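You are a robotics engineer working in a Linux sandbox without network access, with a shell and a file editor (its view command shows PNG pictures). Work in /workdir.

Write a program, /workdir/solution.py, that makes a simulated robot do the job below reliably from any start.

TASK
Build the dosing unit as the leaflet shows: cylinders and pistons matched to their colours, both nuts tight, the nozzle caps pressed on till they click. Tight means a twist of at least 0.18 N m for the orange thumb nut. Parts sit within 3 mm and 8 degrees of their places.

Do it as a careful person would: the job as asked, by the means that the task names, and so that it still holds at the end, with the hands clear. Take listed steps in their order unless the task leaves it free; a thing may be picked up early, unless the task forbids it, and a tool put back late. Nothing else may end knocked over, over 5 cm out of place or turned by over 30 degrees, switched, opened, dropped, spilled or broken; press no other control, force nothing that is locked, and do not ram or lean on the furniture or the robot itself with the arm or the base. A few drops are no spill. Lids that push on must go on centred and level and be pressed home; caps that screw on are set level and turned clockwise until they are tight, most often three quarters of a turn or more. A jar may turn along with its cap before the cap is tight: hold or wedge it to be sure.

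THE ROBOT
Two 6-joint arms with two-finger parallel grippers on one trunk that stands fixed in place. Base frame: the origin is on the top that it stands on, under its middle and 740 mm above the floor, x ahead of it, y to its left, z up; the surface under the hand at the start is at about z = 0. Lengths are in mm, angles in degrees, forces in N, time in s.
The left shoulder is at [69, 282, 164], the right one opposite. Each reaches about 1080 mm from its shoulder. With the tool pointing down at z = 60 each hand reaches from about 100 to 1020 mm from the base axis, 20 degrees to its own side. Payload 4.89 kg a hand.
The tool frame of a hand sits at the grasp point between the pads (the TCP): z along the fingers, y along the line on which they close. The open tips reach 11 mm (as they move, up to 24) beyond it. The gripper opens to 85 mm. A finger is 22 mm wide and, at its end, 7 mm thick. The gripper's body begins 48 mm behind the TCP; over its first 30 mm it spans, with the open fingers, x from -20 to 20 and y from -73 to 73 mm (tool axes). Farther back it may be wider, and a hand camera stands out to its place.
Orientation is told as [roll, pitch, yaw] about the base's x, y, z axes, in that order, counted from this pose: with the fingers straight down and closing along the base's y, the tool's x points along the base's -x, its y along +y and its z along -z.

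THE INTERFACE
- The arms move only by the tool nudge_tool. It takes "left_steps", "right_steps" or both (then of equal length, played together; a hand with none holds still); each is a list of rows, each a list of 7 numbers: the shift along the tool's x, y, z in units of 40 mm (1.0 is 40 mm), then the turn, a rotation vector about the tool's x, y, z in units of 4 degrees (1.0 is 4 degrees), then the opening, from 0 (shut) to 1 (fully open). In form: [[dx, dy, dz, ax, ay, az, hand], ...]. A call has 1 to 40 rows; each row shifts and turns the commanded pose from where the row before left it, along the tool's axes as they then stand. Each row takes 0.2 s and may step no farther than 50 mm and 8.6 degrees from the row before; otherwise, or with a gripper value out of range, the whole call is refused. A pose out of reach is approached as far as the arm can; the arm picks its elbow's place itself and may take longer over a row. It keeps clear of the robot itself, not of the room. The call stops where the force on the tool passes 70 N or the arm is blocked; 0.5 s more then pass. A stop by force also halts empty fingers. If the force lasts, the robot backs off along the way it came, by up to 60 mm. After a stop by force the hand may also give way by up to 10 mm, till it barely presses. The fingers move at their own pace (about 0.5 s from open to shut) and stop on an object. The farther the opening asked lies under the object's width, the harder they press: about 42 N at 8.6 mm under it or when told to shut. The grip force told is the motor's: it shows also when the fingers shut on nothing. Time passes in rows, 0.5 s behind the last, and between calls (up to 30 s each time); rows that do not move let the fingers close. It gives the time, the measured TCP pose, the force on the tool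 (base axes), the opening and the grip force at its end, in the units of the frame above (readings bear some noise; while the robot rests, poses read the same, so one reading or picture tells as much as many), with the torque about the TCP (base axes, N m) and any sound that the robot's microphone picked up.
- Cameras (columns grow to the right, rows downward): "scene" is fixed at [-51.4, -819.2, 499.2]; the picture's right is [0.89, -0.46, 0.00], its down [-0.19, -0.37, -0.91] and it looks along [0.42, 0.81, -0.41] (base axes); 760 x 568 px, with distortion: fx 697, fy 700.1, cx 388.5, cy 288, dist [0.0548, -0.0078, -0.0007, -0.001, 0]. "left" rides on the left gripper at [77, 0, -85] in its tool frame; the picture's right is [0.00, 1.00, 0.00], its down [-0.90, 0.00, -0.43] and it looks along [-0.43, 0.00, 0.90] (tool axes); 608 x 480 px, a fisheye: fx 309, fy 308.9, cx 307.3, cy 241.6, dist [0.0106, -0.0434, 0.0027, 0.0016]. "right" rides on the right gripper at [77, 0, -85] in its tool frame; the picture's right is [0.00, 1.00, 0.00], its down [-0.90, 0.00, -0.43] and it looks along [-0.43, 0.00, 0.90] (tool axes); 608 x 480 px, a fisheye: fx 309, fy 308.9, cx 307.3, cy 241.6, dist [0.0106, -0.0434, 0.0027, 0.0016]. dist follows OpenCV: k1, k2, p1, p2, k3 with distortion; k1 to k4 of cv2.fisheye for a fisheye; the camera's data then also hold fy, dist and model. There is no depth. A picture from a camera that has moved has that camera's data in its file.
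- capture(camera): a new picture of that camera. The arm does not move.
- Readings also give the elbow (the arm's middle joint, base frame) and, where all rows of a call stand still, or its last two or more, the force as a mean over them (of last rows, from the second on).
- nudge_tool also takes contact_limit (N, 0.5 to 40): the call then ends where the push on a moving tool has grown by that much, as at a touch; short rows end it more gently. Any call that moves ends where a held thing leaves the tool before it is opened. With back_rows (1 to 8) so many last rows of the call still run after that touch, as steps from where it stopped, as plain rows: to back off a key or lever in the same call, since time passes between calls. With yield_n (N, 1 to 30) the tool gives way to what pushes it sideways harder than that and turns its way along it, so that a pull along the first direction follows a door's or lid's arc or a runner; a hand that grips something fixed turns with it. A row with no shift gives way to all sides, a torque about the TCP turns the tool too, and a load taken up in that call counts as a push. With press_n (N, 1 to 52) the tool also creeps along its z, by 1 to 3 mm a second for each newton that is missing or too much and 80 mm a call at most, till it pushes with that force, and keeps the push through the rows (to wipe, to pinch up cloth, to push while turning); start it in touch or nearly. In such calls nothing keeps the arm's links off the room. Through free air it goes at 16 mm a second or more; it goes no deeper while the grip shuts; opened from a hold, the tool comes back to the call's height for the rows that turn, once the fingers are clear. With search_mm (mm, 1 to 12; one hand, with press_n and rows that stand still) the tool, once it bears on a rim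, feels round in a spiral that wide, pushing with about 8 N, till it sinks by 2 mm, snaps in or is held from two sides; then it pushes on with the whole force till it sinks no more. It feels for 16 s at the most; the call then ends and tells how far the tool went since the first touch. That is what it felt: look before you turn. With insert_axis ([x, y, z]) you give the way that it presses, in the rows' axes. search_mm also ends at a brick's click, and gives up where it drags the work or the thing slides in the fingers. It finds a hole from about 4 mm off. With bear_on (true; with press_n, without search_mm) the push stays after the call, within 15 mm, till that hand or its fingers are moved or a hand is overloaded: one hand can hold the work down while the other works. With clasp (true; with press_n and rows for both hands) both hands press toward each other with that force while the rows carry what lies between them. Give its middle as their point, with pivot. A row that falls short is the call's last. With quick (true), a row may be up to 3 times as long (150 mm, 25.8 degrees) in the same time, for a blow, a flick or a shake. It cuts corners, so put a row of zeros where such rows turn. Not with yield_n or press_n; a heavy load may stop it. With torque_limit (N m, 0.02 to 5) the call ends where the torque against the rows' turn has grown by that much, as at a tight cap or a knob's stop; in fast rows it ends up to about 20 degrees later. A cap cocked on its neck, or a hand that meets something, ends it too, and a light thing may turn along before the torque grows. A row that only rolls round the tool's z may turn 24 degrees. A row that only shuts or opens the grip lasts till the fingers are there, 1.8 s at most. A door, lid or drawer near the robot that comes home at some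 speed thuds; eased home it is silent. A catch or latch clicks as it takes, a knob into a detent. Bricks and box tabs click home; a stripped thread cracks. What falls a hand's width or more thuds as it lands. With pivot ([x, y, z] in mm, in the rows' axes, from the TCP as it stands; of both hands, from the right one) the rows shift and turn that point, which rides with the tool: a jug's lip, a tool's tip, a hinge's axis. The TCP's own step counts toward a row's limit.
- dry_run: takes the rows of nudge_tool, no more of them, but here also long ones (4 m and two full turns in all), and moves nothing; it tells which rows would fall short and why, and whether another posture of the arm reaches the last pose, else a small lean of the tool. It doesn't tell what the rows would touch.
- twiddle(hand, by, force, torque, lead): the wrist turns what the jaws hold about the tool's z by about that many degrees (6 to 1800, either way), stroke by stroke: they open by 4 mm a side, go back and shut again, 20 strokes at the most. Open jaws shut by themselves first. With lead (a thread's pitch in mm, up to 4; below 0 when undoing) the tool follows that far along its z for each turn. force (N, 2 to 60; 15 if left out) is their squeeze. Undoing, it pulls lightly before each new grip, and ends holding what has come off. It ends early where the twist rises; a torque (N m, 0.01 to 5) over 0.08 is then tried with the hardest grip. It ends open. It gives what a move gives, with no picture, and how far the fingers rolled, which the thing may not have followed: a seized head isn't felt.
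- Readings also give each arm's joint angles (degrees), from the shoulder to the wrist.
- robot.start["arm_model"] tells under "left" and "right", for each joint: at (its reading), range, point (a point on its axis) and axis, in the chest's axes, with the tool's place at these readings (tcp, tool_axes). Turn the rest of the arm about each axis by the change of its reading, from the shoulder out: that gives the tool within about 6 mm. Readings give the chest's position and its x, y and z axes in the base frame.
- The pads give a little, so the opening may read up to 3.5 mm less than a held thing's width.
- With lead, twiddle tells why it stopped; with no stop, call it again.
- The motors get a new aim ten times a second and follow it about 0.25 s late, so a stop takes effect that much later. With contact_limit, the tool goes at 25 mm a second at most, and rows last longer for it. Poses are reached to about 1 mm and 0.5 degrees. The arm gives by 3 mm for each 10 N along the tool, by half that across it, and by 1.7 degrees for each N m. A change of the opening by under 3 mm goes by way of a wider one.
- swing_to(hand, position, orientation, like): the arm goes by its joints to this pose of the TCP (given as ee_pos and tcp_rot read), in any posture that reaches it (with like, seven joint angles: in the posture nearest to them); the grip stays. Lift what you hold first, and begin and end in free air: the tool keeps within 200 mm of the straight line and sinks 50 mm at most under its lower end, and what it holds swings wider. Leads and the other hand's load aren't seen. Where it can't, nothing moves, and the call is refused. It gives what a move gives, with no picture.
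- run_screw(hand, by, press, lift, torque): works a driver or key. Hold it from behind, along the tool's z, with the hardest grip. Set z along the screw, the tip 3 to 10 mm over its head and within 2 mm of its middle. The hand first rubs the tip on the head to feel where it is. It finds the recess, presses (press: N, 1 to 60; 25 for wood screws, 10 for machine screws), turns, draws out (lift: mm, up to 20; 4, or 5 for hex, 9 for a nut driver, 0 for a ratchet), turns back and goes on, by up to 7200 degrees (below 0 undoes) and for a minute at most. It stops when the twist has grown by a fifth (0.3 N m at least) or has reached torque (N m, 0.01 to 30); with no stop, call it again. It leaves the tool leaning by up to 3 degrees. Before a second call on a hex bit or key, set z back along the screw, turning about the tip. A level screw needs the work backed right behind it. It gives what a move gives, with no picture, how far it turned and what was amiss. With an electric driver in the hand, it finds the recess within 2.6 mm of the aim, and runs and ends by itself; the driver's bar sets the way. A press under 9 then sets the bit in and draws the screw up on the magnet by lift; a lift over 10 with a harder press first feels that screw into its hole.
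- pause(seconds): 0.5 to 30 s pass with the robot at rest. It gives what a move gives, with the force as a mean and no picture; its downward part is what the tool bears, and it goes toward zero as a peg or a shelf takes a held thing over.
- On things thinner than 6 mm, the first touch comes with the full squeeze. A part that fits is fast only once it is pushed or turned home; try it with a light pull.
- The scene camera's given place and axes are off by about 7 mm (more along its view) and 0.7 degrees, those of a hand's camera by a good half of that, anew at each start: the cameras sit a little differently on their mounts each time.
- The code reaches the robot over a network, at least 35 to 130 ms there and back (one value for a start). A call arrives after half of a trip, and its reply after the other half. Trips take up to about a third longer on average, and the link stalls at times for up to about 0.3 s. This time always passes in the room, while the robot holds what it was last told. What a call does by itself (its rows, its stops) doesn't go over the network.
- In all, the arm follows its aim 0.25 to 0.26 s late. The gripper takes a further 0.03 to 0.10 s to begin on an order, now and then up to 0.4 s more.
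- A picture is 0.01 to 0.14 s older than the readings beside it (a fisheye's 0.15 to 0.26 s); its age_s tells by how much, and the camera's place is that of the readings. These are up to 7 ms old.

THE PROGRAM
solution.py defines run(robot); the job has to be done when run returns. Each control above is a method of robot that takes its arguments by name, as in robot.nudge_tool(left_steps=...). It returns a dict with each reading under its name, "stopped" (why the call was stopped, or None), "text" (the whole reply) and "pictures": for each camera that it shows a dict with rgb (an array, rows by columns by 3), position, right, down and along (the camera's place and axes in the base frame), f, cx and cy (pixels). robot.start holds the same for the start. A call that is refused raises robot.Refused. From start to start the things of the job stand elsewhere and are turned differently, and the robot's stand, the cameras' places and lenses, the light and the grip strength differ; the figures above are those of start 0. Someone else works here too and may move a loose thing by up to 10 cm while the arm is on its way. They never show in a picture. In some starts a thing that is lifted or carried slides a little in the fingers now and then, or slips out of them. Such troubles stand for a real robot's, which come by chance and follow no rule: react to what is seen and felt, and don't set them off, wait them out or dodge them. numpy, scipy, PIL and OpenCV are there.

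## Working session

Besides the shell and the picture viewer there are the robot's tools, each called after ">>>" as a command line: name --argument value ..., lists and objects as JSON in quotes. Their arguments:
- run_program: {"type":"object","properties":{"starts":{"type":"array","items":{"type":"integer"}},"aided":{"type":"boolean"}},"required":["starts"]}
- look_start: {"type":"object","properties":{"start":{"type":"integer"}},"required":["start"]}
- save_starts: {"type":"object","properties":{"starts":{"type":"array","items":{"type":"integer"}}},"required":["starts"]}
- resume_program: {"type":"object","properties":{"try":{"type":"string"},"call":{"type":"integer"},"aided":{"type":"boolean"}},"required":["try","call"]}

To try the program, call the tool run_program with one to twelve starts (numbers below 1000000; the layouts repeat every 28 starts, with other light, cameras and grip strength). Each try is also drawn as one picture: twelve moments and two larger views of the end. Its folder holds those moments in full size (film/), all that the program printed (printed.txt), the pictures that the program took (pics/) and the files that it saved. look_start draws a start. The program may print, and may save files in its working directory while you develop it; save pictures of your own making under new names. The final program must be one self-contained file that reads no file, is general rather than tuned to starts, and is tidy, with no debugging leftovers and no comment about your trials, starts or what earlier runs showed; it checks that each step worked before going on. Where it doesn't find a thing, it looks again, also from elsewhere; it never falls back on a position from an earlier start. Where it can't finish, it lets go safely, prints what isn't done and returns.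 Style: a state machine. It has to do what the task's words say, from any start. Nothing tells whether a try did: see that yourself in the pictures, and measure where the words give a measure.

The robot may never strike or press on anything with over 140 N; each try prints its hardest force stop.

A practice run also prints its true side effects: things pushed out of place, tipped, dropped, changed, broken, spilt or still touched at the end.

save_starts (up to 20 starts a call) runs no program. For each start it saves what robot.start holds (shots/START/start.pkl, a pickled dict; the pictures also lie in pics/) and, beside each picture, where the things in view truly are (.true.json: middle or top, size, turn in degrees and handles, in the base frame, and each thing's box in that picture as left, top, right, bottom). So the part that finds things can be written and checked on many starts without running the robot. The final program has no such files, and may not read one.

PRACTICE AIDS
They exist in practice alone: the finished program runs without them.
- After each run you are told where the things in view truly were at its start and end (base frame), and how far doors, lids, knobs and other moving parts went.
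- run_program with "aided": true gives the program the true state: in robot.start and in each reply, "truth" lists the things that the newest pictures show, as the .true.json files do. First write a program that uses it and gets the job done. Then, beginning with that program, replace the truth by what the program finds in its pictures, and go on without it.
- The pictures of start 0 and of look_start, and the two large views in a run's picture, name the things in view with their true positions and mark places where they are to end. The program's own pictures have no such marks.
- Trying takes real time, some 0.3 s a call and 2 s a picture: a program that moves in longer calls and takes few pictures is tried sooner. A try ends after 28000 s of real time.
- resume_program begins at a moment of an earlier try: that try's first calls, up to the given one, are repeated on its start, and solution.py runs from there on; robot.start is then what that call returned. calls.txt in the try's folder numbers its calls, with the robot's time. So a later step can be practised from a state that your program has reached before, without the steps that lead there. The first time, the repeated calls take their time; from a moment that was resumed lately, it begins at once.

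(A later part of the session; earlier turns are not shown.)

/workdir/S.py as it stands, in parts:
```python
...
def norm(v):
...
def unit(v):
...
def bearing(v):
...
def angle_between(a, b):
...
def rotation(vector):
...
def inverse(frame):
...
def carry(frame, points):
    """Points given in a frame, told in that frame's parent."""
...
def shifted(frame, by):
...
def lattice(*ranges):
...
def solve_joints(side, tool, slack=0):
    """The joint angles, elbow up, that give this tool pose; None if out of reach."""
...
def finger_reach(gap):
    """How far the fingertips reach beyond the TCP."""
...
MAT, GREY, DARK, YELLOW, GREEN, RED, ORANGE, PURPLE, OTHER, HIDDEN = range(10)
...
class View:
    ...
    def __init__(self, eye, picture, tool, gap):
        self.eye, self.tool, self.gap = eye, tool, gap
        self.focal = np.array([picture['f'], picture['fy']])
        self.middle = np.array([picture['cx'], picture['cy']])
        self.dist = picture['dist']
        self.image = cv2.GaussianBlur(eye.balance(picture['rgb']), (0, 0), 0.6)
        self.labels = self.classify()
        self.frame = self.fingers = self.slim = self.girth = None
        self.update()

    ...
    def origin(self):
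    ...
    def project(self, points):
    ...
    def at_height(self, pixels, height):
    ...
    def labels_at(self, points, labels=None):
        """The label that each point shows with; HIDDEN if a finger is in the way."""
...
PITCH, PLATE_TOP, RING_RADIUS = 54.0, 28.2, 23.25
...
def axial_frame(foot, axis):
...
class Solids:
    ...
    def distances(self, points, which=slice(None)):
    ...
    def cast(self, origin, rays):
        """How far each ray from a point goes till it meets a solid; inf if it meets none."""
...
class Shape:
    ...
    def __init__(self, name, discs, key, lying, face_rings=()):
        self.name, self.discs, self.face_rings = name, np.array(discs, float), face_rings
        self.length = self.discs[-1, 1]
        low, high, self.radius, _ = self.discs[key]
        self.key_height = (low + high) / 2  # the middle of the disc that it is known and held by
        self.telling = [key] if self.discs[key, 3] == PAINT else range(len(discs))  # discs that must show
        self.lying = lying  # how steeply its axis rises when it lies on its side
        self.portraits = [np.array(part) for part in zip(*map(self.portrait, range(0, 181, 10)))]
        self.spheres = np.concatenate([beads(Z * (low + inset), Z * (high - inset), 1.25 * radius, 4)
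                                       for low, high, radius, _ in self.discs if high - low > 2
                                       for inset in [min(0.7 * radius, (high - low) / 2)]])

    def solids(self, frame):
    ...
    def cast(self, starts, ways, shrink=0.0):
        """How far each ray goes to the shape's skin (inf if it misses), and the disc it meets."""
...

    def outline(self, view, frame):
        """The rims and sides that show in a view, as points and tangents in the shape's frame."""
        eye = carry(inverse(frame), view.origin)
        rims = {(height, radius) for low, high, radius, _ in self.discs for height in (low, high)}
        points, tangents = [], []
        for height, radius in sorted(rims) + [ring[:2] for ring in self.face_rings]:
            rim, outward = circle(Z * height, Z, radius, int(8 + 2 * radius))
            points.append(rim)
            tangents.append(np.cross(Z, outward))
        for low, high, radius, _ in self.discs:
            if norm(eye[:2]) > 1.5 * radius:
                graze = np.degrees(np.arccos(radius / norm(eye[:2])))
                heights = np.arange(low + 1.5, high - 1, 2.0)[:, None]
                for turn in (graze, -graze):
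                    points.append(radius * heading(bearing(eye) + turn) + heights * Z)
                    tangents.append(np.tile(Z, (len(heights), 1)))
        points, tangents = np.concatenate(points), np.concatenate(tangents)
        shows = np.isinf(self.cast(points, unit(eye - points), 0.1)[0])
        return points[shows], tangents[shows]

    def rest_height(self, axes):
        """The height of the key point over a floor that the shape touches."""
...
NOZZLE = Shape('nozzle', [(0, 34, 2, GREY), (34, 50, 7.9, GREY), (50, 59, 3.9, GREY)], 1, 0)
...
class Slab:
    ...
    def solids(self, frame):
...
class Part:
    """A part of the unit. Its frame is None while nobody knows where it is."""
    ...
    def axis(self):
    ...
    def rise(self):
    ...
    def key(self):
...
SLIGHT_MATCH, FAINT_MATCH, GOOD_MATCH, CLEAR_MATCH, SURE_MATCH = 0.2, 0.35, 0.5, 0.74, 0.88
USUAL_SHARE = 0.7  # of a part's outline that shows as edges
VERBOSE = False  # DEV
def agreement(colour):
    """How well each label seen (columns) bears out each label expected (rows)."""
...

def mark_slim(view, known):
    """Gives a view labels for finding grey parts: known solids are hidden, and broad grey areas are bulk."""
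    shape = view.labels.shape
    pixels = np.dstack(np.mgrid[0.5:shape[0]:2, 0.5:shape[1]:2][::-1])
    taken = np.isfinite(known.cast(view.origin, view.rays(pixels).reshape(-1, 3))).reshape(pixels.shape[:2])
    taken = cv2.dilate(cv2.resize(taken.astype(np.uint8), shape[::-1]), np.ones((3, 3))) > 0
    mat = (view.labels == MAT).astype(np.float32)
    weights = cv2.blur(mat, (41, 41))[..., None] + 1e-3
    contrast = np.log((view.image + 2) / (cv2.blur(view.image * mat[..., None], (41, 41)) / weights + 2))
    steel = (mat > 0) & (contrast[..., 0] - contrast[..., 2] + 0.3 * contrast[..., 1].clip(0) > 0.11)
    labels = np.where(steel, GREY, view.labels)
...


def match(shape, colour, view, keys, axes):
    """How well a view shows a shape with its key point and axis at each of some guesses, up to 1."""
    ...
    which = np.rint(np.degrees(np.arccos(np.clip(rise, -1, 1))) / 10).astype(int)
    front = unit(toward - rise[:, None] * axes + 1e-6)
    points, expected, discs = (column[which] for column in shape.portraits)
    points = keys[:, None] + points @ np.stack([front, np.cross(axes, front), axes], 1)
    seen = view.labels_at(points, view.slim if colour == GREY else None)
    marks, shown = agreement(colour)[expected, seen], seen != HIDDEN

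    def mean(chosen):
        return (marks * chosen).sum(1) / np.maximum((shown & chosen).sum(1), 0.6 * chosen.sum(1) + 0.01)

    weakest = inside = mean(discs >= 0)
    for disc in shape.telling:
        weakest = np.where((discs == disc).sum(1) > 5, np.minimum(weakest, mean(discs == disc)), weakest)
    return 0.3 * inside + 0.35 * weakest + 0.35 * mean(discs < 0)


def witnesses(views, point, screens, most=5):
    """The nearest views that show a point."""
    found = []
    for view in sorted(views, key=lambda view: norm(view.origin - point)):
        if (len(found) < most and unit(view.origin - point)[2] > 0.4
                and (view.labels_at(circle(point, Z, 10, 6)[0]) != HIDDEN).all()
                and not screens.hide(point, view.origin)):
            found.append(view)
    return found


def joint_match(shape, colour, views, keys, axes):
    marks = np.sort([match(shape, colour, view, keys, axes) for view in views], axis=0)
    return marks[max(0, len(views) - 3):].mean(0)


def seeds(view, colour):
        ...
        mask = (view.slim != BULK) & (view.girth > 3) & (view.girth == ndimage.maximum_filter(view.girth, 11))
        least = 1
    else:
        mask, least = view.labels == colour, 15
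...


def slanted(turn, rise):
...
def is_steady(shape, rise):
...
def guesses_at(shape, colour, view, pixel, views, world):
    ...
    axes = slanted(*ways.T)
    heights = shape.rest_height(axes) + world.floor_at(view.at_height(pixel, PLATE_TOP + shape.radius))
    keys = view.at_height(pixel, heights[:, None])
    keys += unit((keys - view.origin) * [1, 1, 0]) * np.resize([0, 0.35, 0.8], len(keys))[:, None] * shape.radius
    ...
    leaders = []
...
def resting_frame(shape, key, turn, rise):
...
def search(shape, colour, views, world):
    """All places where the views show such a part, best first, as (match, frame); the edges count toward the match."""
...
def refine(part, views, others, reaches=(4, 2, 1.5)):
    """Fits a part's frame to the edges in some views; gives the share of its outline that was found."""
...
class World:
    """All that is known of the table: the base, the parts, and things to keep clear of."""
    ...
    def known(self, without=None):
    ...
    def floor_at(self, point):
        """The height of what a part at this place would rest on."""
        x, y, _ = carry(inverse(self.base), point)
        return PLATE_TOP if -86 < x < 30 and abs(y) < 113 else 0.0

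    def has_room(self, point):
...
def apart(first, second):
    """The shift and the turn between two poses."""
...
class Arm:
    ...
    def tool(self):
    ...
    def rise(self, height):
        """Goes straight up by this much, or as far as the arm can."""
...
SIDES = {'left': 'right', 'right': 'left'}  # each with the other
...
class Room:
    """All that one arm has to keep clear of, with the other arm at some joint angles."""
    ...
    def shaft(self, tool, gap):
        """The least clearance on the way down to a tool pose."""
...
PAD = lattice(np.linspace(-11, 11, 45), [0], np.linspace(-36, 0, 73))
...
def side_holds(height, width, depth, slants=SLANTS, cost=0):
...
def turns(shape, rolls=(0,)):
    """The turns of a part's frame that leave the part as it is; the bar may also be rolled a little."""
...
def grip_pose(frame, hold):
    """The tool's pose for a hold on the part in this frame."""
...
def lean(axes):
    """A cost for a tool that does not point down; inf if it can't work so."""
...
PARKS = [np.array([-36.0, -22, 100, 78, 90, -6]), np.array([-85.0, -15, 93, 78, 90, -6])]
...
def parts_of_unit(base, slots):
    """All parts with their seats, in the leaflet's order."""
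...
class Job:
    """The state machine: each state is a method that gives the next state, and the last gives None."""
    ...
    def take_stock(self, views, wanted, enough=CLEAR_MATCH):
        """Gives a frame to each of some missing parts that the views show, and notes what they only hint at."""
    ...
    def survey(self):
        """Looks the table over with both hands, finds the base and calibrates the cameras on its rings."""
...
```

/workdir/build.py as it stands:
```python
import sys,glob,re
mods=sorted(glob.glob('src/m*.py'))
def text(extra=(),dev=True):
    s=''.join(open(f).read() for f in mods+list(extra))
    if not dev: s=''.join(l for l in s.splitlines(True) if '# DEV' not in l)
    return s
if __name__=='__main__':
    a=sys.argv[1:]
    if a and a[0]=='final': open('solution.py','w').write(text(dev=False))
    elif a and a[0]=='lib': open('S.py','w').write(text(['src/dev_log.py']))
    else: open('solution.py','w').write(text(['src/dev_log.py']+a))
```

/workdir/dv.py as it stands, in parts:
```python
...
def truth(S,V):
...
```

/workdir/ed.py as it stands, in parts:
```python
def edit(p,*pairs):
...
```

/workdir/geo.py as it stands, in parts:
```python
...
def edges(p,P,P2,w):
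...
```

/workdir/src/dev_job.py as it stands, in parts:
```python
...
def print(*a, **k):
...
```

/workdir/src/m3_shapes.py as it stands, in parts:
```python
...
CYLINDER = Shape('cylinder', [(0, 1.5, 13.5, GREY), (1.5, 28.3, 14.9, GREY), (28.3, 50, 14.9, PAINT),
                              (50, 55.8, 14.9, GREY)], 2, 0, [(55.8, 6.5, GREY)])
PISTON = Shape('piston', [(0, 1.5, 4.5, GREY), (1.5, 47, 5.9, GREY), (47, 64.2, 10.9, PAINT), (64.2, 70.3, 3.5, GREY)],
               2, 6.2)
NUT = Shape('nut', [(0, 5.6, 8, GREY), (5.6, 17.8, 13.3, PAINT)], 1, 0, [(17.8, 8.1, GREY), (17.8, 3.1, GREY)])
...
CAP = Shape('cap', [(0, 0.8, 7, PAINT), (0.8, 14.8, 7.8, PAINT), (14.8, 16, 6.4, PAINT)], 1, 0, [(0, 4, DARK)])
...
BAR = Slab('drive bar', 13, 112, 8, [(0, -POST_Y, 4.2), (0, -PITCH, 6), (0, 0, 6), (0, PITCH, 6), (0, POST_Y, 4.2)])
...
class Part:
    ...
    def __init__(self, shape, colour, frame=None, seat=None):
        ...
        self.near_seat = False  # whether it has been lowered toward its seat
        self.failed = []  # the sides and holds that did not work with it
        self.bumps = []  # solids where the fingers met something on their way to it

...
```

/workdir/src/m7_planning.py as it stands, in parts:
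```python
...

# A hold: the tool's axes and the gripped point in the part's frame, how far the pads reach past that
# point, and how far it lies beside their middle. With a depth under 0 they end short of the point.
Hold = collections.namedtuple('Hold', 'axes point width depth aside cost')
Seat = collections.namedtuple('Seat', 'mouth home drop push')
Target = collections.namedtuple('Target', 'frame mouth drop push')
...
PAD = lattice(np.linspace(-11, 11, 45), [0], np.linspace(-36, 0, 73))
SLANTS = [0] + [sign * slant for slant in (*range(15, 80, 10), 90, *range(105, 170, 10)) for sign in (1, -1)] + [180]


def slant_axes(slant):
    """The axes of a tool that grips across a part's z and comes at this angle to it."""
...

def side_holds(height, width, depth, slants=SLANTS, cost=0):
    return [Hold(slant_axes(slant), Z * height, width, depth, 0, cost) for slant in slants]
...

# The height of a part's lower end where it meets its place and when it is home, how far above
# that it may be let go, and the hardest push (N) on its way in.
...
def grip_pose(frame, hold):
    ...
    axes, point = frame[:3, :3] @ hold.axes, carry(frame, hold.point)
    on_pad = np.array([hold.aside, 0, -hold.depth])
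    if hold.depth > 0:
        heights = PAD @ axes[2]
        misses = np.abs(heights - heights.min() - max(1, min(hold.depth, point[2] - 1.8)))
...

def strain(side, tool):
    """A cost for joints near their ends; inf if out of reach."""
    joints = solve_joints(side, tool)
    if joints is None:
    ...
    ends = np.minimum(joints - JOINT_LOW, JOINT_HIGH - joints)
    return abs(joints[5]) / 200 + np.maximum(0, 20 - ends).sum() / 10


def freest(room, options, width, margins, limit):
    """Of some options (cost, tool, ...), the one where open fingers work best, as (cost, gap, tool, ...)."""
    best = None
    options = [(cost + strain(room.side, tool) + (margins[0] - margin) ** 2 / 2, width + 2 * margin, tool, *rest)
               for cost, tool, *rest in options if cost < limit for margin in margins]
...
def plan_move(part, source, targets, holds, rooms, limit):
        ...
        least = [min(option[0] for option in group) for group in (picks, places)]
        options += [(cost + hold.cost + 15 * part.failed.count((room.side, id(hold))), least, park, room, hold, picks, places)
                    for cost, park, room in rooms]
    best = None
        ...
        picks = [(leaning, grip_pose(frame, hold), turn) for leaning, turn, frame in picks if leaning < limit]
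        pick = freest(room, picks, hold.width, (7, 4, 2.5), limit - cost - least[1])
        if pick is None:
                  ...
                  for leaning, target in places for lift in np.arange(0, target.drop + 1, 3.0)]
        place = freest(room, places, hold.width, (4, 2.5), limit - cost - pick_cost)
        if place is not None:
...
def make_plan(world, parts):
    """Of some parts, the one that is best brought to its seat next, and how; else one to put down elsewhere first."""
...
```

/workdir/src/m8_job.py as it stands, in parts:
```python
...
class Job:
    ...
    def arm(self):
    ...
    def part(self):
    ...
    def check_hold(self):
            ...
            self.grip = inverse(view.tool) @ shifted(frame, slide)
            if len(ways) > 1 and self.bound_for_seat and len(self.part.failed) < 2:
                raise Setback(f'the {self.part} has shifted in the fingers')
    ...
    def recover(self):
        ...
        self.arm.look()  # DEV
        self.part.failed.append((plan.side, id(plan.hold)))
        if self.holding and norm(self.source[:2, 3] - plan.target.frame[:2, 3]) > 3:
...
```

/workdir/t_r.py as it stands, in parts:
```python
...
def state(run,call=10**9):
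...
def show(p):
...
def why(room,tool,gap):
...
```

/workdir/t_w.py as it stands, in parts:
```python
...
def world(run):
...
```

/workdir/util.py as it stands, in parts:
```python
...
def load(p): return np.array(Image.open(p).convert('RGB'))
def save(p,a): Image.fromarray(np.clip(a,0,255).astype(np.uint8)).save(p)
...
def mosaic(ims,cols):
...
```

```bash
cd /workdir && python3 - <<'E'
from t_r import *
from util import *
w,m=state('018_start2809',260)
p=[p for p in w.parts if p.shape is NOZZLE and not p.seated][0]; 
p.frame=resting_frame(NOZZLE,np.array([274.77,-355.32,7.9]),bearing([-.75,.67]),0)
for sl in (90,-90,75,-75,105,-105,60,-60,120,-120):
  for side in SIDES:
    for k,park in enumerate(PARKS):
        if side=='right' and k: continue
        room=Room(side,w.solids(p),park); h=side_holds(63,7.8,6.3,(sl,))[0]
        T=min((grip_pose(p.frame@t,h) for t in turns(NOZZLE)),key=lambda T:lean(T[:3,:3])); j=solve_joints(side,T,50)
        print(sl,side,k,round(room.shaft(T,13),1),why(room,T,13),why(room,shifted(T,60*Z),13),j.round())
a=load('v/top_09_nozzle274.png'); b=load('v/z.png') if os.path.exists('v/z.png') else a
save('v/p.png',cv2.resize(a,None,fx=2,fy=2))
E
cat t_z2.py | head -20
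```

```text
90 left 0 -164.1 {'other': -164.1} {'other': -214.1} [ 66.  50.  67. 116.  90.  24.]
90 left 1 -178.2 {'other': -178.2} {'other': -269.7} [ 66.  50.  67. 116.  90.  24.]
90 right 0 -inf reach {'up': -47.8} [-17. -33. 163. 130.  90.  25.]
-90 left 0 -99.9 {'other': -99.9} {'other': -105.9} [  66.   50.   67.  116.   90. -156.]
-90 left 1 -178.2 {'other': -178.2} {'other': -199.9} [  66.   50.   67.  116.   90. -156.]
-90 right 0 -inf reach {} [ -17.  -33.  163.  130.   90. -155.]
75 left 0 -182.5 {'other': -182.5} {'other': -244.2} [ 68.  45.  80. 139.  97.  25.]
75 left 1 -147.4 {'other': -147.4} {'other': -250.2} [ 68.  45.  80. 139.  97.  25.]
75 right 0 -inf reach reach [ -4. -34. 169. 147.  99.  37.]
-75 left 0 -182.5 {'other': -182.5} {'other': -182.9} [  68.   45.   80.  139.   97. -155.]
-75 left 1 -147.4 {'other': -147.4} {'other': -198.4} [  68.   45.   80.  139.   97. -155.]
-75 right 0 -inf reach reach [  -4.  -34.  169.  147.   99. -143.]
105 left 0 -137.1 {'f': 6.5, 'other': -137.1} {'other': -118.6} [64. 58. 48. 92. 84. 21.]
105 left 1 -153.0 {'f': 6.5, 'other': -153.0} {'other': -269.6} [64. 58. 48. 92. 84. 21.]
105 right 0 -14.7 {'f': 6.5, 'up': -14.7} {'up': -1.2} [-25. -24. 157. 119.  86.  17.]
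-105 left 0 -10.0 {'f': 6.5, 'other': -10.0} {'other': -13.9} [  64.   58.   48.   92.   84. -159.]
-105 left 1 -153.0 {'f': 6.5, 'other': -153.0} {'other': -205.4} [  64.   58.   48.   92.   84. -159.]
-105 right 0 6.5 {'f': 6.5} {} [ -25.  -24.  157.  119.   86. -163.]
60 left 0 -274.4 {'other': -274.4} {'other': -208.6} [ 70.  45.  89. 161. 104.  25.]
60 left 1 -92.3 {'other': -92.3} {'other': -206.6} [ 70.  45.  89. 161. 104.  25.]
60 right 0 -inf reach reach [ 14.  -8. 173. 183. 114.  52.]
-60 left 0 -274.4 {'other': -274.4} {'other': -231.4} [  70.   45.   89.  161.  104. -155.]
-60 left 1 -122.7 {'other': -122.7} {'other': -179.3} [  70.   45.   89.  161.  104. -155.]
-60 right 0 -inf reach reach [  14.   -8.  173.  183.  114. -128.]
120 left 0 -59.1 {'f': 3.9, 'other': -59.1} reach [62. 73. 18. 62. 80. 18.]
120 left 1 -116.7 {'f': 3.9, 'other': -116.7} reach [62. 73. 18. 62. 80. 18.]
120 right 0 3.9 {'f': 3.9} {} [-28. -12. 150. 109.  83.  12.]
-120 left 0 -inf {'f': 3.9} reach [  62.   73.   18.   62.   80. -162.]
-120 left 1 -104.8 {'f': 3.9, 'other': -104.8} reach [  62.   73.   18.   62.   80. -162.]
-120 right 0 3.9 {'f': 3.9} {} [ -28.  -12.  150.  109.   83. -168.]
import S,dv,sys,json
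from S import *
from util import *
run=sys.argv[1]; c=np.array(eval(sys.argv[2]),float)
V=dv.calviews(S,run,('find','approach')); V=[v for v in V if (v.labels_at(circle(c,Z,16,8)[0])!=HIDDEN).all()]
V=sorted(V,key=lambda v:norm(v.origin-c))[:8]; ims=[]
print([t for v in V for t in v.meta['truth'] if norm(t['centre']-c)<20][:1])
for v in V:
    u=v.project(c).astype(int); x,y=np.clip(u-52,0,[608-104,480-104]); ims.append(label(up(np.clip(v.image[y:y+104,x:x+104]*1.2,0,255).astype(np.uint8),3).copy(),f'{v.meta["call"]} {v.meta["tag"]} {unit(v.origin-c).round(1)}',s=.45))
ims+=[ims[0]*0]*(-len(ims)%4); save('v/p.png',np.vstack([np.hstack(ims[i:i+4]) for i in range(0,len(ims),4)]))
```

```bash
cd /workdir && python3 - <<'E'
from S import *
f=resting_frame(NOZZLE,np.array([0,0,7.9]),0,0)
def rate(h,disc):
    T=min((grip_pose(f@t,h) for t in turns(NOZZLE)),key=lambda T:lean(T[:3,:3])); P=carry(T,PAD+Z*finger_reach(h.width))
    s=P[:,0]+42; z=P[:,2]-7.9; lo,hi=NOZZLE.discs[disc,:2]
    on=s[(np.abs(z)<.4)]; ov=min(hi,on.max())-max(lo,on.min())
    r=np.sqrt(7.9**2-(h.width/2)**2) if disc!=1 else 0
    d=np.hypot(np.maximum(0,np.maximum(34-s,s-50)),np.maximum(0,np.abs(z)-r)).min()
    return round(ov,1),round(d,1)
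for sl in (60,75,90,105,120):
    print('stub',sl,[(H,rate(side_holds(H,7.8,6.3,(sl,))[0],2)) for H in (59,61,63,64,65,66)])
for sl in (45,60,75,90,105,120,135):
    print('needle',sl,[(H,rate(side_holds(H,4,5.5,(sl,))[0],0)) for H in (4,10,17,21)])
E
```

```text
stub 60 [(59, (np.float64(7.6), np.float64(0.0))), (61, (np.float64(5.6), np.float64(0.0))), (63, (np.float64(3.6), np.float64(0.0))), (64, (np.float64(2.6), np.float64(0.0))), (65, (np.float64(1.6), np.float64(0.0))), (66, (np.float64(0.6), np.float64(0.6)))]
stub 75 [(59, (np.float64(9.0), np.float64(0.0))), (61, (np.float64(9.0), np.float64(0.0))), (63, (np.float64(7.3), np.float64(1.5))), (64, (np.float64(6.3), np.float64(2.5))), (65, (np.float64(5.3), np.float64(3.5))), (66, (np.float64(4.3), np.float64(4.5)))]
stub 90 [(59, (np.float64(9.0), np.float64(0.0))), (61, (np.float64(9.0), np.float64(0.0))), (63, (np.float64(7.0), np.float64(2.0))), (64, (np.float64(6.0), np.float64(3.0))), (65, (np.float64(5.0), np.float64(4.0))), (66, (np.float64(4.0), np.float64(5.0)))]
stub 105 [(59, (np.float64(9.0), np.float64(0.0))), (61, (np.float64(9.0), np.float64(0.0))), (63, (np.float64(7.5), np.float64(0.0))), (64, (np.float64(6.5), np.float64(0.7))), (65, (np.float64(5.5), np.float64(1.7))), (66, (np.float64(4.5), np.float64(2.6)))]
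stub 120 [(59, (np.float64(7.4), np.float64(0.0))), (61, (np.float64(5.4), np.float64(0.0))), (63, (np.float64(3.4), np.float64(1.6))), (64, (np.float64(2.4), np.float64(2.5))), (65, (np.float64(1.4), np.float64(3.3))), (66, (np.float64(0.4), np.float64(4.2)))]
needle 45 [(4, (np.float64(9.7), np.float64(11.9))), (10, (np.float64(11.3), np.float64(7.7))), (17, (np.float64(11.3), np.float64(2.7))), (21, (np.float64(11.3), np.float64(0.0)))]
needle 60 [(4, (np.float64(10.6), np.float64(16.5))), (10, (np.float64(13.2), np.float64(11.3))), (17, (np.float64(13.2), np.float64(5.3))), (21, (np.float64(13.2), np.float64(1.8)))]
needle 75 [(4, (np.float64(15.1), np.float64(16.3))), (10, (np.float64(21.1), np.float64(10.6))), (17, (np.float64(22.8), np.float64(3.8))), (21, (np.float64(22.8), np.float64(0.0)))]
needle 90 [(4, (np.float64(15.0), np.float64(19.0))), (10, (np.float64(21.0), np.float64(13.0))), (17, (np.float64(22.0), np.float64(6.0))), (21, (np.float64(22.0), np.float64(2.0)))]
needle 105 [(4, (np.float64(15.7), np.float64(18.3))), (10, (np.float64(21.7), np.float64(12.3))), (17, (np.float64(22.8), np.float64(5.3))), (21, (np.float64(22.8), np.float64(1.3)))]
needle 120 [(4, (np.float64(10.6), np.float64(14.3))), (10, (np.float64(13.2), np.float64(8.3))), (17, (np.float64(13.2), np.float64(1.3))), (21, (np.float64(13.2), np.float64(0.0)))]
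needle 135 [(4, (np.float64(9.7), np.float64(14.6))), (10, (np.float64(11.3), np.float64(8.8))), (17, (np.float64(11.3), np.float64(2.7))), (21, (np.float64(11.3), np.float64(0.0)))]
```

```bash
cd /workdir && python3 - <<'E'
from ed import edit
edit('m7_planning.py',
(("# A hold: the tool's axes","Seat = collections"),
"""# A hold: the tool's axes and the gripped point in the part's frame, and how far the pads reach past
# that point. With aside, the point lies that far beside their middle; without, they reach past it downward.
Hold = collections.namedtuple('Hold', 'axes point width depth aside cost')
Seat = collections"""),
(("def side_holds(","# The height of a part's lower end"),
'''def side_holds(height, width, depth, slants=None, cost=0, aside=None):
    """Holds across a round part at this height; each slant is taken with the camera on either side."""
    slants = [0, *range(15, 80, 10), 90, *range(105, 170, 10), 180] if slants is None else slants
    return [Hold(slant_axes(slant), Z * height, width, depth, aside, cost)
            for slant in sorted({*slants, *(-slant for slant in slants if slant < 180)}, key=abs)]


HOLDS = {CYLINDER: side_holds(47, 29.8, 10) + side_holds(47, 29.8, 6, (45, 55, 65), 4, 0),
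         PISTON: side_holds(56, 21.8, 8) + side_holds(55, 21.8, 4.5, (35, 45, 55, 65), 4, 0),
         NUT: side_holds(11.5, 28, 7.5), CAP: side_holds(8, 16, 5.8), NOZZLE: side_holds(42, 16, 6.3),
         BAR: [Hold(rotation(Z * 90) @ slant_axes(slant), np.array([0, y, 4]), 26, 7, None, abs(y) / 8)
               for y in (0, 27, -27, 48, -48) for slant in (0, 20, -20)]}

# Holds that get a nozzle out of a corner: by its needle, its stub, an end or the top of its body, or lengthwise.
RESCUE_HOLDS = [*side_holds(21, 4, 5.5, [90], 4), *side_holds(18, 4, 5.5, (75, 105), 4),
                *side_holds(14, 4, 5.5, (45, 60, 120, 135), 5), *side_holds(7, 4, 5.5, (75, 90, 105), 7),
                *side_holds(63.5, 7.8, 6.3, (75, 90), 6), *side_holds(65, 7.8, 6.3, [105], 7),
                *(hold for height in (29, 33, 37, 52) for depth, cost in ((6.3, 2), (2.3, 10))
                  for hold in side_holds(height, 16, depth, [90], cost)),
                *(Hold(np.transpose([-Y * sign, Z * sign, -X]), Z * 42, 16, -4.6, aside, 10)
                  for sign in (1, -1) for aside in (0, 5, -5))]

# The height of a part's lower end'''),
("""SLANTS = [0] + [sign * slant for slant in (*range(15, 80, 10), 90, *range(105, 170, 10)) for sign in (1, -1)] + [180]
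""",""),
("""    on_pad = np.array([hold.aside, 0, -hold.depth])
    if hold.depth > 0:
""","""    on_pad = np.array([hold.aside or 0, 0, -hold.depth])
    if hold.aside is None:
"""),
('''def strain(side, tool):
    """A cost for joints near their ends; inf if out of reach."""
''','''def strain(side, tool, failures):
    """A cost for joints near their ends and for a pose like one that has failed; inf if out of reach."""
'''),
("""    return abs(joints[5]) / 200 + np.maximum(0, 20 - ends).sum() / 10
""","""    alike = [norm(tool[:2, 3] - failed[:2, 3]) < 25 and apart(tool, failed)[1] < 8 for arm, failed in failures if arm == side]
    return abs(joints[5]) / 200 + np.maximum(0, 20 - ends).sum() / 10 + 2 * len(alike) + 25 * sum(alike)
"""),
("def freest(room, options, width, margins, limit):","def freest(room, options, width, margins, failures, limit):"),
("strain(room.side, tool) +","strain(room.side, tool, failures) +"),
("""        options += [(cost + hold.cost + 15 * part.failed.count((room.side, id(hold))), least, park, room, hold, picks, places)
                    for cost, park, room in rooms]""","""        options += [(cost + hold.cost, least, park, room, hold, picks, places) for cost, park, room in rooms]"""),
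("(7, 4, 2.5), limit","(7, 4, 2.5), part.failures, limit"),
("(4, 2.5), limit","(4, 2.5), part.failures, limit"))
edit('m3_shapes.py',("self.failed = []  # the sides and holds that did not work with it","self.failures = []  # the sides and tool poses at which a try with it has failed"))
edit('m8_job.py',("len(self.part.failed) < 2","len(self.part.failures) < 2"),("self.part.failed.append((plan.side, id(plan.hold)))","self.part.failures.append((plan.side, self.arm.tool))"))
E
cat ed.py; sed -n 108,135p src/m7_planning.py; python3 build.py lib; python3 - <<'E'
from t_r import *
w,m=state('018_start2812',135)
p=[p for p in w.parts if p.shape is PISTON and p.colour==GREEN][0]; print(p.key)
for k in range(4):
    t=time.time(); pl=make_plan(w,[p]); show(pl)
    if pl is None: break
    T=grip_pose(p.frame@pl.turn,pl.hold); print(T[:3,3],bearing(-T[:3,2]),why(Room('right',w.solids(p),PARKS[0]),T,pl.pick_gap),time.time()-t); p.failures.append((pl.side,T))
w,m=state('018_start2809',260)
p=[p for p in w.parts if p.shape is NOZZLE and not p.seated][0]; 
p.frame=resting_frame(NOZZLE,np.array([274.77,-355.32,7.9]),bearing([-.75,.67]),0)
t=time.time(); pl=make_plan(w,[p]); show(pl); print(time.time()-t)
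E
```

```text
def edit(p,*pairs):
    p='src/'+p; s=open(p).read()
    for a,b in pairs:
        if isinstance(a,tuple):
            i=s.index(a[0]); j=s.index(a[1],i) if a[1] else len(s); s=s[:i]+b+s[j:]
        else:
            assert s.count(a)==1,(p,a,s.count(a)); s=s.replace(a,b)
    open(p,'w').write(s)
Plan = collections.namedtuple('Plan', 'cost part side park hold turn pick_gap target place_gap lift')

PAD = lattice(np.linspace(-11, 11, 45), [0], np.linspace(-36, 0, 73))


def slant_axes(slant):
    """The axes of a tool that grips across a part's z and comes at this angle to it."""
    return rotation(-Y * slant) @ np.diag([1.0, -1, -1])


def side_holds(height, width, depth, slants=None, cost=0, aside=None):
    """Holds across a round part at this height; each slant is taken with the camera on either side."""
    slants = [0, *range(15, 80, 10), 90, *range(105, 170, 10), 180] if slants is None else slants
    return [Hold(slant_axes(slant), Z * height, width, depth, aside, cost)
            for slant in sorted({*slants, *(-slant for slant in slants if slant < 180)}, key=abs)]


HOLDS = {CYLINDER: side_holds(47, 29.8, 10) + side_holds(47, 29.8, 6, (45, 55, 65), 4, 0),
         PISTON: side_holds(56, 21.8, 8) + side_holds(55, 21.8, 4.5, (35, 45, 55, 65), 4, 0),
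         NUT: side_holds(11.5, 28, 7.5), CAP: side_holds(8, 16, 5.8), NOZZLE: side_holds(42, 16, 6.3),
         BAR: [Hold(rotation(Z * 90) @ slant_axes(slant), np.array([0, y, 4]), 26, 7, None, abs(y) / 8)
               for y in (0, 27, -27, 48, -48) for slant in (0, 20, -20)]}

# Holds that get a nozzle out of a corner: by its needle, its stub, an end or the top of its body, or lengthwise.
RESCUE_HOLDS = [*side_holds(21, 4, 5.5, [90], 4), *side_holds(18, 4, 5.5, (75, 105), 4),
                *side_holds(14, 4, 5.5, (45, 60, 120, 135), 5), *side_holds(7, 4, 5.5, (75, 90, 105), 7),
                *side_holds(63.5, 7.8, 6.3, (75, 90), 6), *side_holds(65, 7.8, 6.3, [105], 7),
                *(hold for height in (29, 33, 37, 52) for depth, cost in ((6.3, 2), (2.3, 10))
[ 154.91 -353.76   55.6 ]
   green piston right c19 slant 45 w 21.8 d 4.5 g14/8 lift 9.0 to [ 425.01 -109.89   22.  ] [0. 0. 1.]
[ 164.57 -344.09   68.67] 44.99999999999999 {} 1.3883028030395508
   green piston right c23 slant 45 w 21.8 d 4.5 g14/8 lift 9.0 to [ 425.01 -109.89   22.  ] [0. 0. 1.]
[ 166.74 -346.93   68.67] 29.999999999999993 {} 1.790248155593872
   green piston right c28 slant -45 w 21.8 d 4.5 g14/8 lift 9.0 to [ 425.01 -109.89   22.  ] [0. 0. 1.]
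[ 164.57 -344.09   68.67] 44.999999999999986 {} 2.3702445030212402
   green piston right c33 slant -45 w 21.8 d 4.5 g14/8 lift 9.0 to [ 425.01 -109.89   22.  ] [0. 0. 1.]
[ 166.74 -346.93   68.67] 30.000000000000004 {} 2.6779959201812744
   nozzle right c15 slant -105 w 7.8 d 6.3 g14/8 lift 0.0 to [315.  143.    7.9] [0. 1. 0.]
9.409737825393677
```

```bash
cd /workdir && python3 - <<'E'
from ed import edit
edit('m3_shapes.py',
("""        self.portraits = [np.array(part) for part in zip(*map(self.portrait, range(0, 181, 10)))]
""","""        self.portraits, self.sketches = ([np.array(column) for column in zip(*map(draw, range(0, 181, 10)))]
                                         for draw in (self.portrait, self.sketch))
"""),
('''    def outline(self, view, frame):
        """The rims and sides that show in a view, as points and tangents in the shape's frame."""
        eye = carry(inverse(frame), view.origin)
        rims =''','''    def sketch(self, angle):
        """Points and tangents of the outline that shows from this angle to the axis."""
        points, tangents = self.outline_from(Z * self.key_height + 250 * rotation(Y * angle) @ Z)
        picks = np.linspace(0, len(points) - 1, 60).astype(int)
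        return points[picks] - Z * self.key_height, tangents[picks]

    def outline(self, view, frame):
        """The rims and sides that show in a view, as points and tangents in the shape's frame."""
        return self.outline_from(carry(inverse(frame), view.origin))

    def outline_from(self, eye):
        rims ='''))
E
python3 build.py lib; cat > t_e1.py <<'E'
import S,dv,sys,pickle,os
from S import *
from util import *
def edge_maps(view):
    im=view.image; dx,dy=(cv2.Sobel(im,cv2.CV_32F,*o)/8 for o in ((1,0),(0,1)))
    xx,yy,xy=(dx*dx).sum(2),(dy*dy).sum(2),(dx*dy).sum(2)
    strength=np.clip(np.sqrt((xx+yy)/(cv2.blur(im.mean(2),(5,5))+5))/0.9-0.2,0,1); ang=0.5*np.arctan2(2*xy,xx-yy)
    M=np.array([cv2.dilate(strength*(np.cos(2*(ang-k*np.pi/12))>0.75),np.ones((3,3))) for k in range(12)],np.float32)
    view.edges=M-CL*M.mean(0)
CL=0.7
def trace(shape,view,keys,axes):
    toward=unit(view.origin-keys); rise=(toward*axes).sum(1); which=np.rint(np.degrees(np.arccos(np.clip(rise,-1,1)))/10).astype(int)
    front=unit(toward-rise[:,None]*axes+1e-6); B=np.stack([front,np.cross(axes,front),axes],1)
    P,T=(c[which]@B for c in shape.sketches); P=P+keys[:,None]
    u=view.project(P); a=view.project(P+.1*T)-u; k=np.rint(np.arctan2(a[...,0],-a[...,1])*12/np.pi).astype(int)%12
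    u=np.rint(u).astype(int); return view.edges[k,u[...,1].clip(0,479),u[...,0].clip(0,607)].mean(1)
if __name__=='__main__':
  for run in ('018_start2805','012_start2805'):
    V,U=dv.survey(S,run); w=World(U['right'][0],V); key=np.array([456.,-85,38])
    W=witnesses(V,key+8*Z,w.screens,6)
    for v in W: edge_maps(v)
    rng=np.random.default_rng(0); best=[]
    ways=lattice(np.arange(0,360,15.),[-65,-40,-20,0,25,45,55,65,75]); A=slanted(*ways.T)
    for d in lattice(np.arange(-6,7,2.),np.arange(-6,7,2.),[-8,-4,0,4]):
        m=np.mean([trace(NOZZLE,v,np.tile(key+d,(len(A),1)),A) for v in W],0); best.append((m.max(),key+d,ways[m.argmax()]))
    for b in sorted(best,key=lambda b:-b[0])[:6]: print(b)
    b=max(best,key=lambda b:b[0]); p=Part(NOZZLE,GREY,resting_frame(NOZZLE,np.r_[b[1][:2],NOZZLE.rest_height(slanted(*b[2]))],*b[2])); print(refine(p,W,w.screens),p.key,p.axis,[trace(NOZZLE,v,p.key[None],p.axis[None])[0].round(2) for v in W],[round(norm(v.origin-key)) for v in W])
    for sh,c,ft,ax in dv.truth(S,V):
        if sh is NOZZLE:
            k=ft+42*ax; W2=witnesses(V,k+8*Z,w.screens,6); [edge_maps(v) for v in W2]; print('truth',k,ax,[trace(NOZZLE,v,k[None],ax[None])[0].round(2) for v in W2])
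  save('v/p.png',mosaic([cv2.resize(dv.draw(v,carry(p.frame,NOZZLE.outline(v,p.frame)[0]),k=5,pad=12),(300,300)) for v in W],3))
E
python3 t_e1.py
```

```text
(np.float32(0.5188603), array([456., -83.,  38.]), array([180.,  65.]))
(np.float32(0.517139), array([456., -85.,  38.]), array([165.,  65.]))
(np.float32(0.4927641), array([458., -85.,  34.]), array([165.,  65.]))
(np.float32(0.46583286), array([454., -83.,  42.]), array([180.,  65.]))
(np.float32(0.455384), array([458., -85.,  38.]), array([165.,  55.]))
(np.float32(0.45483717), array([458., -83.,  34.]), array([180.,  65.]))
0.6905187835420393 [455.6  -83.7   38.67] [-0.43  0.06  0.9 ] [np.float32(0.48), np.float32(0.42), np.float32(0.72), np.float32(0.44), np.float32(0.43), np.float32(0.7)] [199, 208, 217, 221, 224, 225]
truth [456.34 -87.48  38.33] [-0.37 -0.2   0.91] [np.float32(0.06), np.float32(0.24), np.float32(0.1), np.float32(0.13), np.float32(0.09), np.float32(0.11)]
truth [ 278.49 -359.56    8.  ] [1.   0.03 0.  ] [np.float32(0.48), np.float32(0.41), np.float32(0.52), np.float32(0.34), np.float32(0.49), np.float32(0.43)]
truth [ 469.3  -316.85    8.  ] [-0.62 -0.79  0.  ] [np.float32(0.45), np.float32(0.46), np.float32(0.4), np.float32(0.38), np.float32(0.41), np.float32(0.39)]
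(np.float32(0.52290994), array([456., -83.,  38.]), array([165.,  65.]))
(np.float32(0.50015926), array([456., -85.,  38.]), array([165.,  65.]))
(np.float32(0.49797237), array([458., -85.,  34.]), array([165.,  65.]))
(np.float32(0.4609786), array([454., -83.,  42.]), array([180.,  65.]))
(np.float32(0.4567391), array([454., -87.,  38.]), array([120.,  65.]))
(np.float32(0.4529278), array([456., -85.,  34.]), array([150.,  65.]))
0.7266187050359713 [455.31 -83.9   38.93] [-0.41  0.08  0.91] [np.float32(0.51), np.float32(0.45), np.float32(0.7), np.float32(0.4), np.float32(0.44), np.float32(0.67)] [201, 207, 219, 220, 224, 225]
truth [456.34 -87.48  38.33] [-0.37 -0.2   0.91] [np.float32(0.01), np.float32(0.29), np.float32(0.16), np.float32(0.11), np.float32(0.1), np.float32(0.09)]
truth [ 278.49 -359.56    8.  ] [1.   0.03 0.  ] [np.float32(0.47), np.float32(0.39), np.float32(0.47), np.float32(0.44), np.float32(0.45), np.float32(0.4)]
truth [ 469.3  -316.85    8.  ] [-0.62 -0.79  0.  ] [np.float32(0.48), np.float32(0.47), np.float32(0.39), np.float32(0.37), np.float32(0.42), np.float32(0.4)]
```

View /workdir/v/p.png

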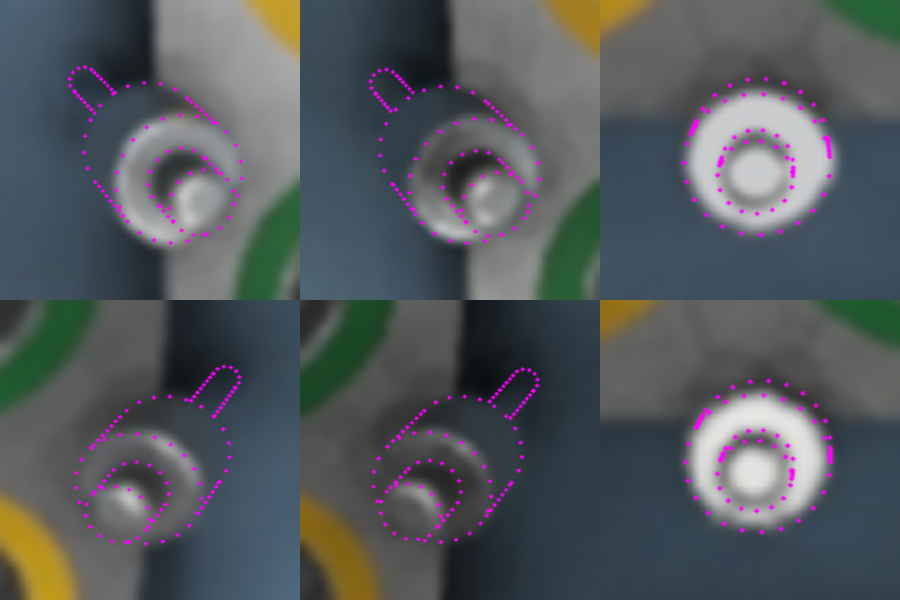

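```bash
cd /workdir && python3 - <<'E'
from ed import edit
edit('m1_camera.py',("self.frame = self.fingers = self.slim = self.girth = None","self.frame = self.fingers = None\n        self.slim = self.girth = self.grain = self.busy = None  # for finding grey parts"))
edit('m4_finding.py',
(("def mark_slim(","    mat = (view.labels == MAT)"),
'''def mark_grain(view, low):
    """Gives a view its edges, as complex numbers of twice their angle, and how thickly they lie in some low pixels."""
    right, down = (cv2.Sobel(view.image, cv2.CV_32F, *order) / 8 for order in ((1, 0), (0, 1)))
    doubled = ((right + 1j * down) ** 2).sum(2)
    strength = np.clip(np.sqrt(np.abs(doubled) / (cv2.blur(view.image.mean(2), (5, 5)) + 5)) / 0.9 - 0.2, 0, 1)
    view.grain = ndimage.gaussian_filter(strength * doubled / (np.abs(doubled) + 1e-6), 0.8)
    plain = view.grain * (low & ~ndimage.binary_dilation(~np.isin(view.labels, (MAT, GREY, DARK)), iterations=3))
    view.busy = ndimage.gaussian_filter(np.abs(plain), 5) - np.abs(ndimage.gaussian_filter(plain, 5))


def mark_slim(view, known):
    """Gives a view labels for finding grey parts: known solids are hidden, and broad grey areas are bulk."""
    shape = view.labels.shape
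    pixels = np.dstack(np.mgrid[0.5:shape[0]:2, 0.5:shape[1]:2][::-1])
    rays = view.rays(pixels)
    depths = known.cast(view.origin, rays.reshape(-1, 3)).reshape(pixels.shape[:2])
    taken, low = (cv2.dilate(cv2.resize(mask.astype(np.uint8), shape[::-1]), np.ones((size, size))) > 0
                  for mask, size in ((depths < 1e4, 3), (np.abs(view.origin[2] + depths * rays[..., 2] - PLATE_TOP) < 1, 9)))
    mark_grain(view, low)
'''),
(("    front = unit(toward - rise","def witnesses"),
'''    front = unit(toward - rise[:, None] * axes + 1e-6)
    facing = np.stack([front, np.cross(axes, front), axes], 1)
    points, expected, discs = (column[which] for column in shape.portraits)
    seen = view.labels_at(keys[:, None] + points @ facing, view.slim if colour == GREY else None)
    marks, shown = agreement(colour)[expected, seen], seen != HIDDEN

    def mean(chosen):
        return (marks * chosen).sum(1) / np.maximum((shown & chosen).sum(1), 0.6 * chosen.sum(1) + 0.01)

    weakest = inside = mean(discs >= 0)
    for disc in shape.telling:
        weakest = np.where((discs == disc).sum(1) > 5, np.minimum(weakest, mean(discs == disc)), weakest)
    result = 0.3 * inside + 0.35 * weakest + 0.35 * mean(discs < 0)
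    blind = np.clip(2 - 2.3 * shown.mean(1), 0, 1) * (colour == GREY)  # in front of a known solid only edges tell
    if blind.any():
        some = blind > 0
        points, tangents = (column[which[some]] @ facing[some] for column in shape.sketches)
        result[some] += blind[some] * (along_grain(view, keys[some, None] + points, tangents) / USUAL_GRAIN - result[some])
    return result


def along_grain(view, points, tangents):
    """How well each of some outlines runs along a view's edges."""
    pixels = view.project(points)
    ways = unit(view.project(points + 0.1 * tangents) - pixels) @ [-1j, -1]
    columns, rows = np.rint(pixels).astype(int).clip(0, np.array(view.labels.shape[::-1]) - 1).transpose(2, 0, 1)
    return (view.grain[rows, columns] * ways ** 2).real.mean(1)


'''),
("USUAL_SHARE = 0.7  # of a part's outline that shows as edges","USUAL_SHARE, USUAL_GRAIN = 0.7, 0.45  # of a part's outline: how much shows as edges, and how well it follows them"))
E
python3 build.py lib; cat > t_e2.py <<'E'
import S,dv,sys,pickle,os
from S import *
from util import *
for run in ('018_start2805','012_start2805'):
    V,U=dv.survey(S,run); w=World(U['right'][0],V); key=np.array([455.5,-83.8,38.8]); ax=unit(np.array([-.42,.07,.9]))
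    t=time.time()
    for v in V: mark_slim(v,w.screens)
    print(time.time()-t)
    def g(v,key,ax):
        f=axial_frame(key-42*ax,ax); P,T=NOZZLE.outline(v,f); return along_grain(v,carry(f,P)[None],(T@f[:3,:3].T)[None])[0].round(2)
    W=witnesses(V,key+8*Z,w.screens,8); print([(match(NOZZLE,GREY,v,key[None],ax[None])[0].round(2),g(v,key,ax)) for v in W])
    for sh,c,ft,a in dv.truth(S,V):
        if sh is NOZZLE and a[2]<.1:
            k=ft+42*a; print('truth',k,[(match(NOZZLE,GREY,v,k[None],a[None])[0].round(2),g(v,k,a)) for v in witnesses(V,k+8*Z,w.screens,5)])
ims=[]
for v in W[:4]+[V[2],V[13]]:
    im=np.clip(v.image,0,255).astype(np.uint8); im[...,0]=np.clip(im[...,0]*.5+v.busy*900,0,255); ims.append(im[:330,90:520]); u=v.project(key).astype(int); print(v.busy[u[1]-8:u[1]+8,u[0]-8:u[0]+8].max().round(2),np.sort(v.busy[(v.busy==ndimage.maximum_filter(v.busy,15))])[::-1][:8].round(2))
save('v/p.png',mosaic(ims,3))
E
python3 t_e2.py 2>&1 | sed 's/np.float[0-9]*//g'
```

```text
2.680497884750366
[((0.86), (0.47)), ((0.58), (0.36)), ((1.38), (0.84)), ((0.65), (0.46)), ((0.63), (0.42)), ((1.36), (0.83)), ((0.97), (0.46)), ((0.8), (0.34))]
truth [ 278.49 -359.56    8.  ] [((0.99), (0.31)), ((0.88), (0.36)), ((0.99), (0.35)), ((0.94), (0.32)), ((0.97), (0.35))]
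truth [ 469.3  -316.85    8.  ] [((0.97), (0.36)), ((0.93), (0.42)), ((0.81), (0.3)), ((0.96), (0.33)), ((0.98), (0.39))]
1.9804072380065918
[((0.84), (0.47)), ((0.69), (0.42)), ((1.32), (0.79)), ((0.64), (0.43)), ((0.61), (0.43)), ((1.31), (0.81)), ((0.85), (0.44)), ((0.78), (0.33))]
truth [ 278.49 -359.56    8.  ] [((0.99), (0.35)), ((0.89), (0.34)), ((0.93), (0.28)), ((0.98), (0.34)), ((0.97), (0.32))]
truth [ 469.3  -316.85    8.  ] [((0.97), (0.36)), ((0.9), (0.39)), ((0.8), (0.27)), ((0.8), (0.33)), ((0.99), (0.34))]
0.57 [0.6  0.57 0.4  0.4  0.39 0.33 0.33 0.31]
0.55 [0.62 0.55 0.53 0.39 0.36 0.34 0.34 0.33]
0.27 [0.33 0.32 0.32 0.32 0.32 0.29 0.29 0.28]
0.54 [0.59 0.54 0.47 0.37 0.32 0.32 0.31 0.29]
0.43 [0.54 0.48 0.48 0.45 0.43 0.43 0.41 0.38]
0.4 [0.55 0.51 0.4  0.38 0.34 0.33 0.33 0.32]
```

View /workdir/v/p.png

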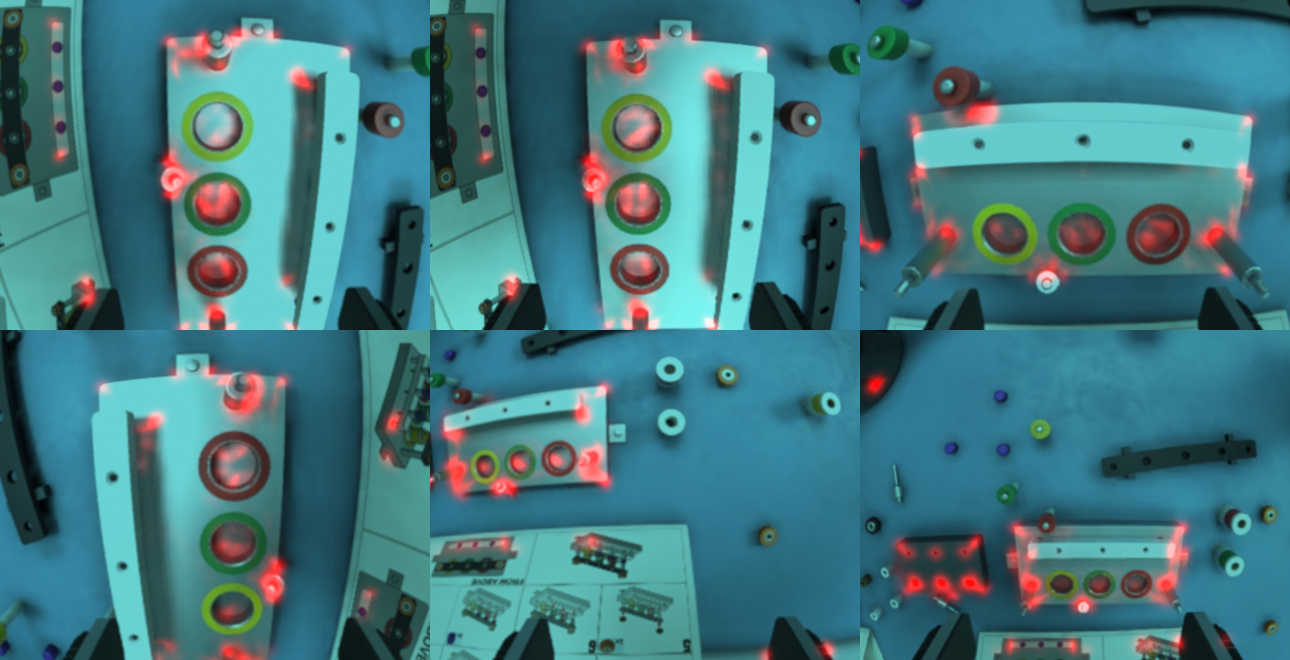

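```bash
cd /workdir && python3 - <<'E'
from ed import edit
edit('m4_finding.py',
("""        result[some] += blind[some] * (along_grain(view, keys[some, None] + points, tangents) / USUAL_GRAIN - result[some])
""","""        edges = np.minimum(along_grain(view, keys[some, None] + points, tangents) / USUAL_GRAIN, 1.1)
        result[some] += blind[some] * (edges - result[some])
"""),
("""        least = 1
""","""        mask |= (view.busy > 0.42) & (view.busy == ndimage.maximum_filter(view.busy, 15))
        least = 1
"""),
("""    heights = shape.rest_height(axes) + world.floor_at(view.at_height(pixel, PLATE_TOP + shape.radius))
""","""    floor = world.floor_at(view.at_height(pixel, PLATE_TOP + shape.radius))
    heights = shape.rest_height(axes) + floor * is_steady(shape, ways[:, 1])
"""))
edit('m5_world.py',
("""        x, y, _ = carry(inverse(self.base), point)
        return PLATE_TOP if -86 < x < 30 and abs(y) < 113 else 0.0
""","""        return PLATE_TOP if self.props.distances(np.array([[*point[:2], PLATE_TOP - 4]])).min() < -2 else 0.0
"""))
E
python3 build.py lib; cat > t_e3.py <<'E'
import S,dv,sys,pickle,os,glob
from S import *
S.log=lambda *a:None
runs={}
for d in sorted(glob.glob('runs/01[2578]_*')):
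    if os.path.exists(d+'/meta.jsonl') and len(open(d+'/meta.jsonl').readlines())>=22: runs[int(d[-4:])%28]=d[5:]
for i in map(int,sys.argv[1:]):
    run=runs[i]; V,U=dv.survey(S,run); w=World(U['right'][0],V); w.parts=parts_of_unit(*U['right'])
    job=Job.__new__(Job); job.hunches=[]; job.examined=[]; job.world=w; job.take_stock(V,[p for p in w.parts if p.shape is not NOZZLE])
    T=[(ft+ax*29.5,ax) for sh,c,ft,ax in dv.truth(S,V) if sh is NOZZLE]
    t=time.time(); L=search(NOZZLE,GREY,V,w); t=time.time()-t; o=[]; seen=[]
    for m,f in L:
        c=carry(f,29.5*Z)
        if any(norm(c-s)<20 for s in seen): continue
        seen.append(c); d,a=min((norm(c-tc),angle_between(f[:3,2],ta)) for tc,ta in T)
        o.append(f'{m:.2f}'+(f'+{d:.0f}/{a:.0f}' if d<12 else f'({",".join(str(int(x)) for x in carry(inverse(w.base),carry(f,42*Z)))})'))
    print(i,run[:3],f'{t:.0f}s',' '.join(o[:6]),flush=True)
E
(python3 t_e3.py 5 0 1 2 3 4 6 7 8 9 10 11 12 13 > /tmp/a.txt 2>&1 & python3 t_e3.py 14 15 16 17 18 19 20 21 22 23 24 25 26 27 > /tmp/b.txt 2>&1; wait); cat /tmp/a.txt /tmp/b.txt
```

```text
Still running in the background as job /tmp/bash_jobs.1000/0156d1f2382b (pid 7885).
```

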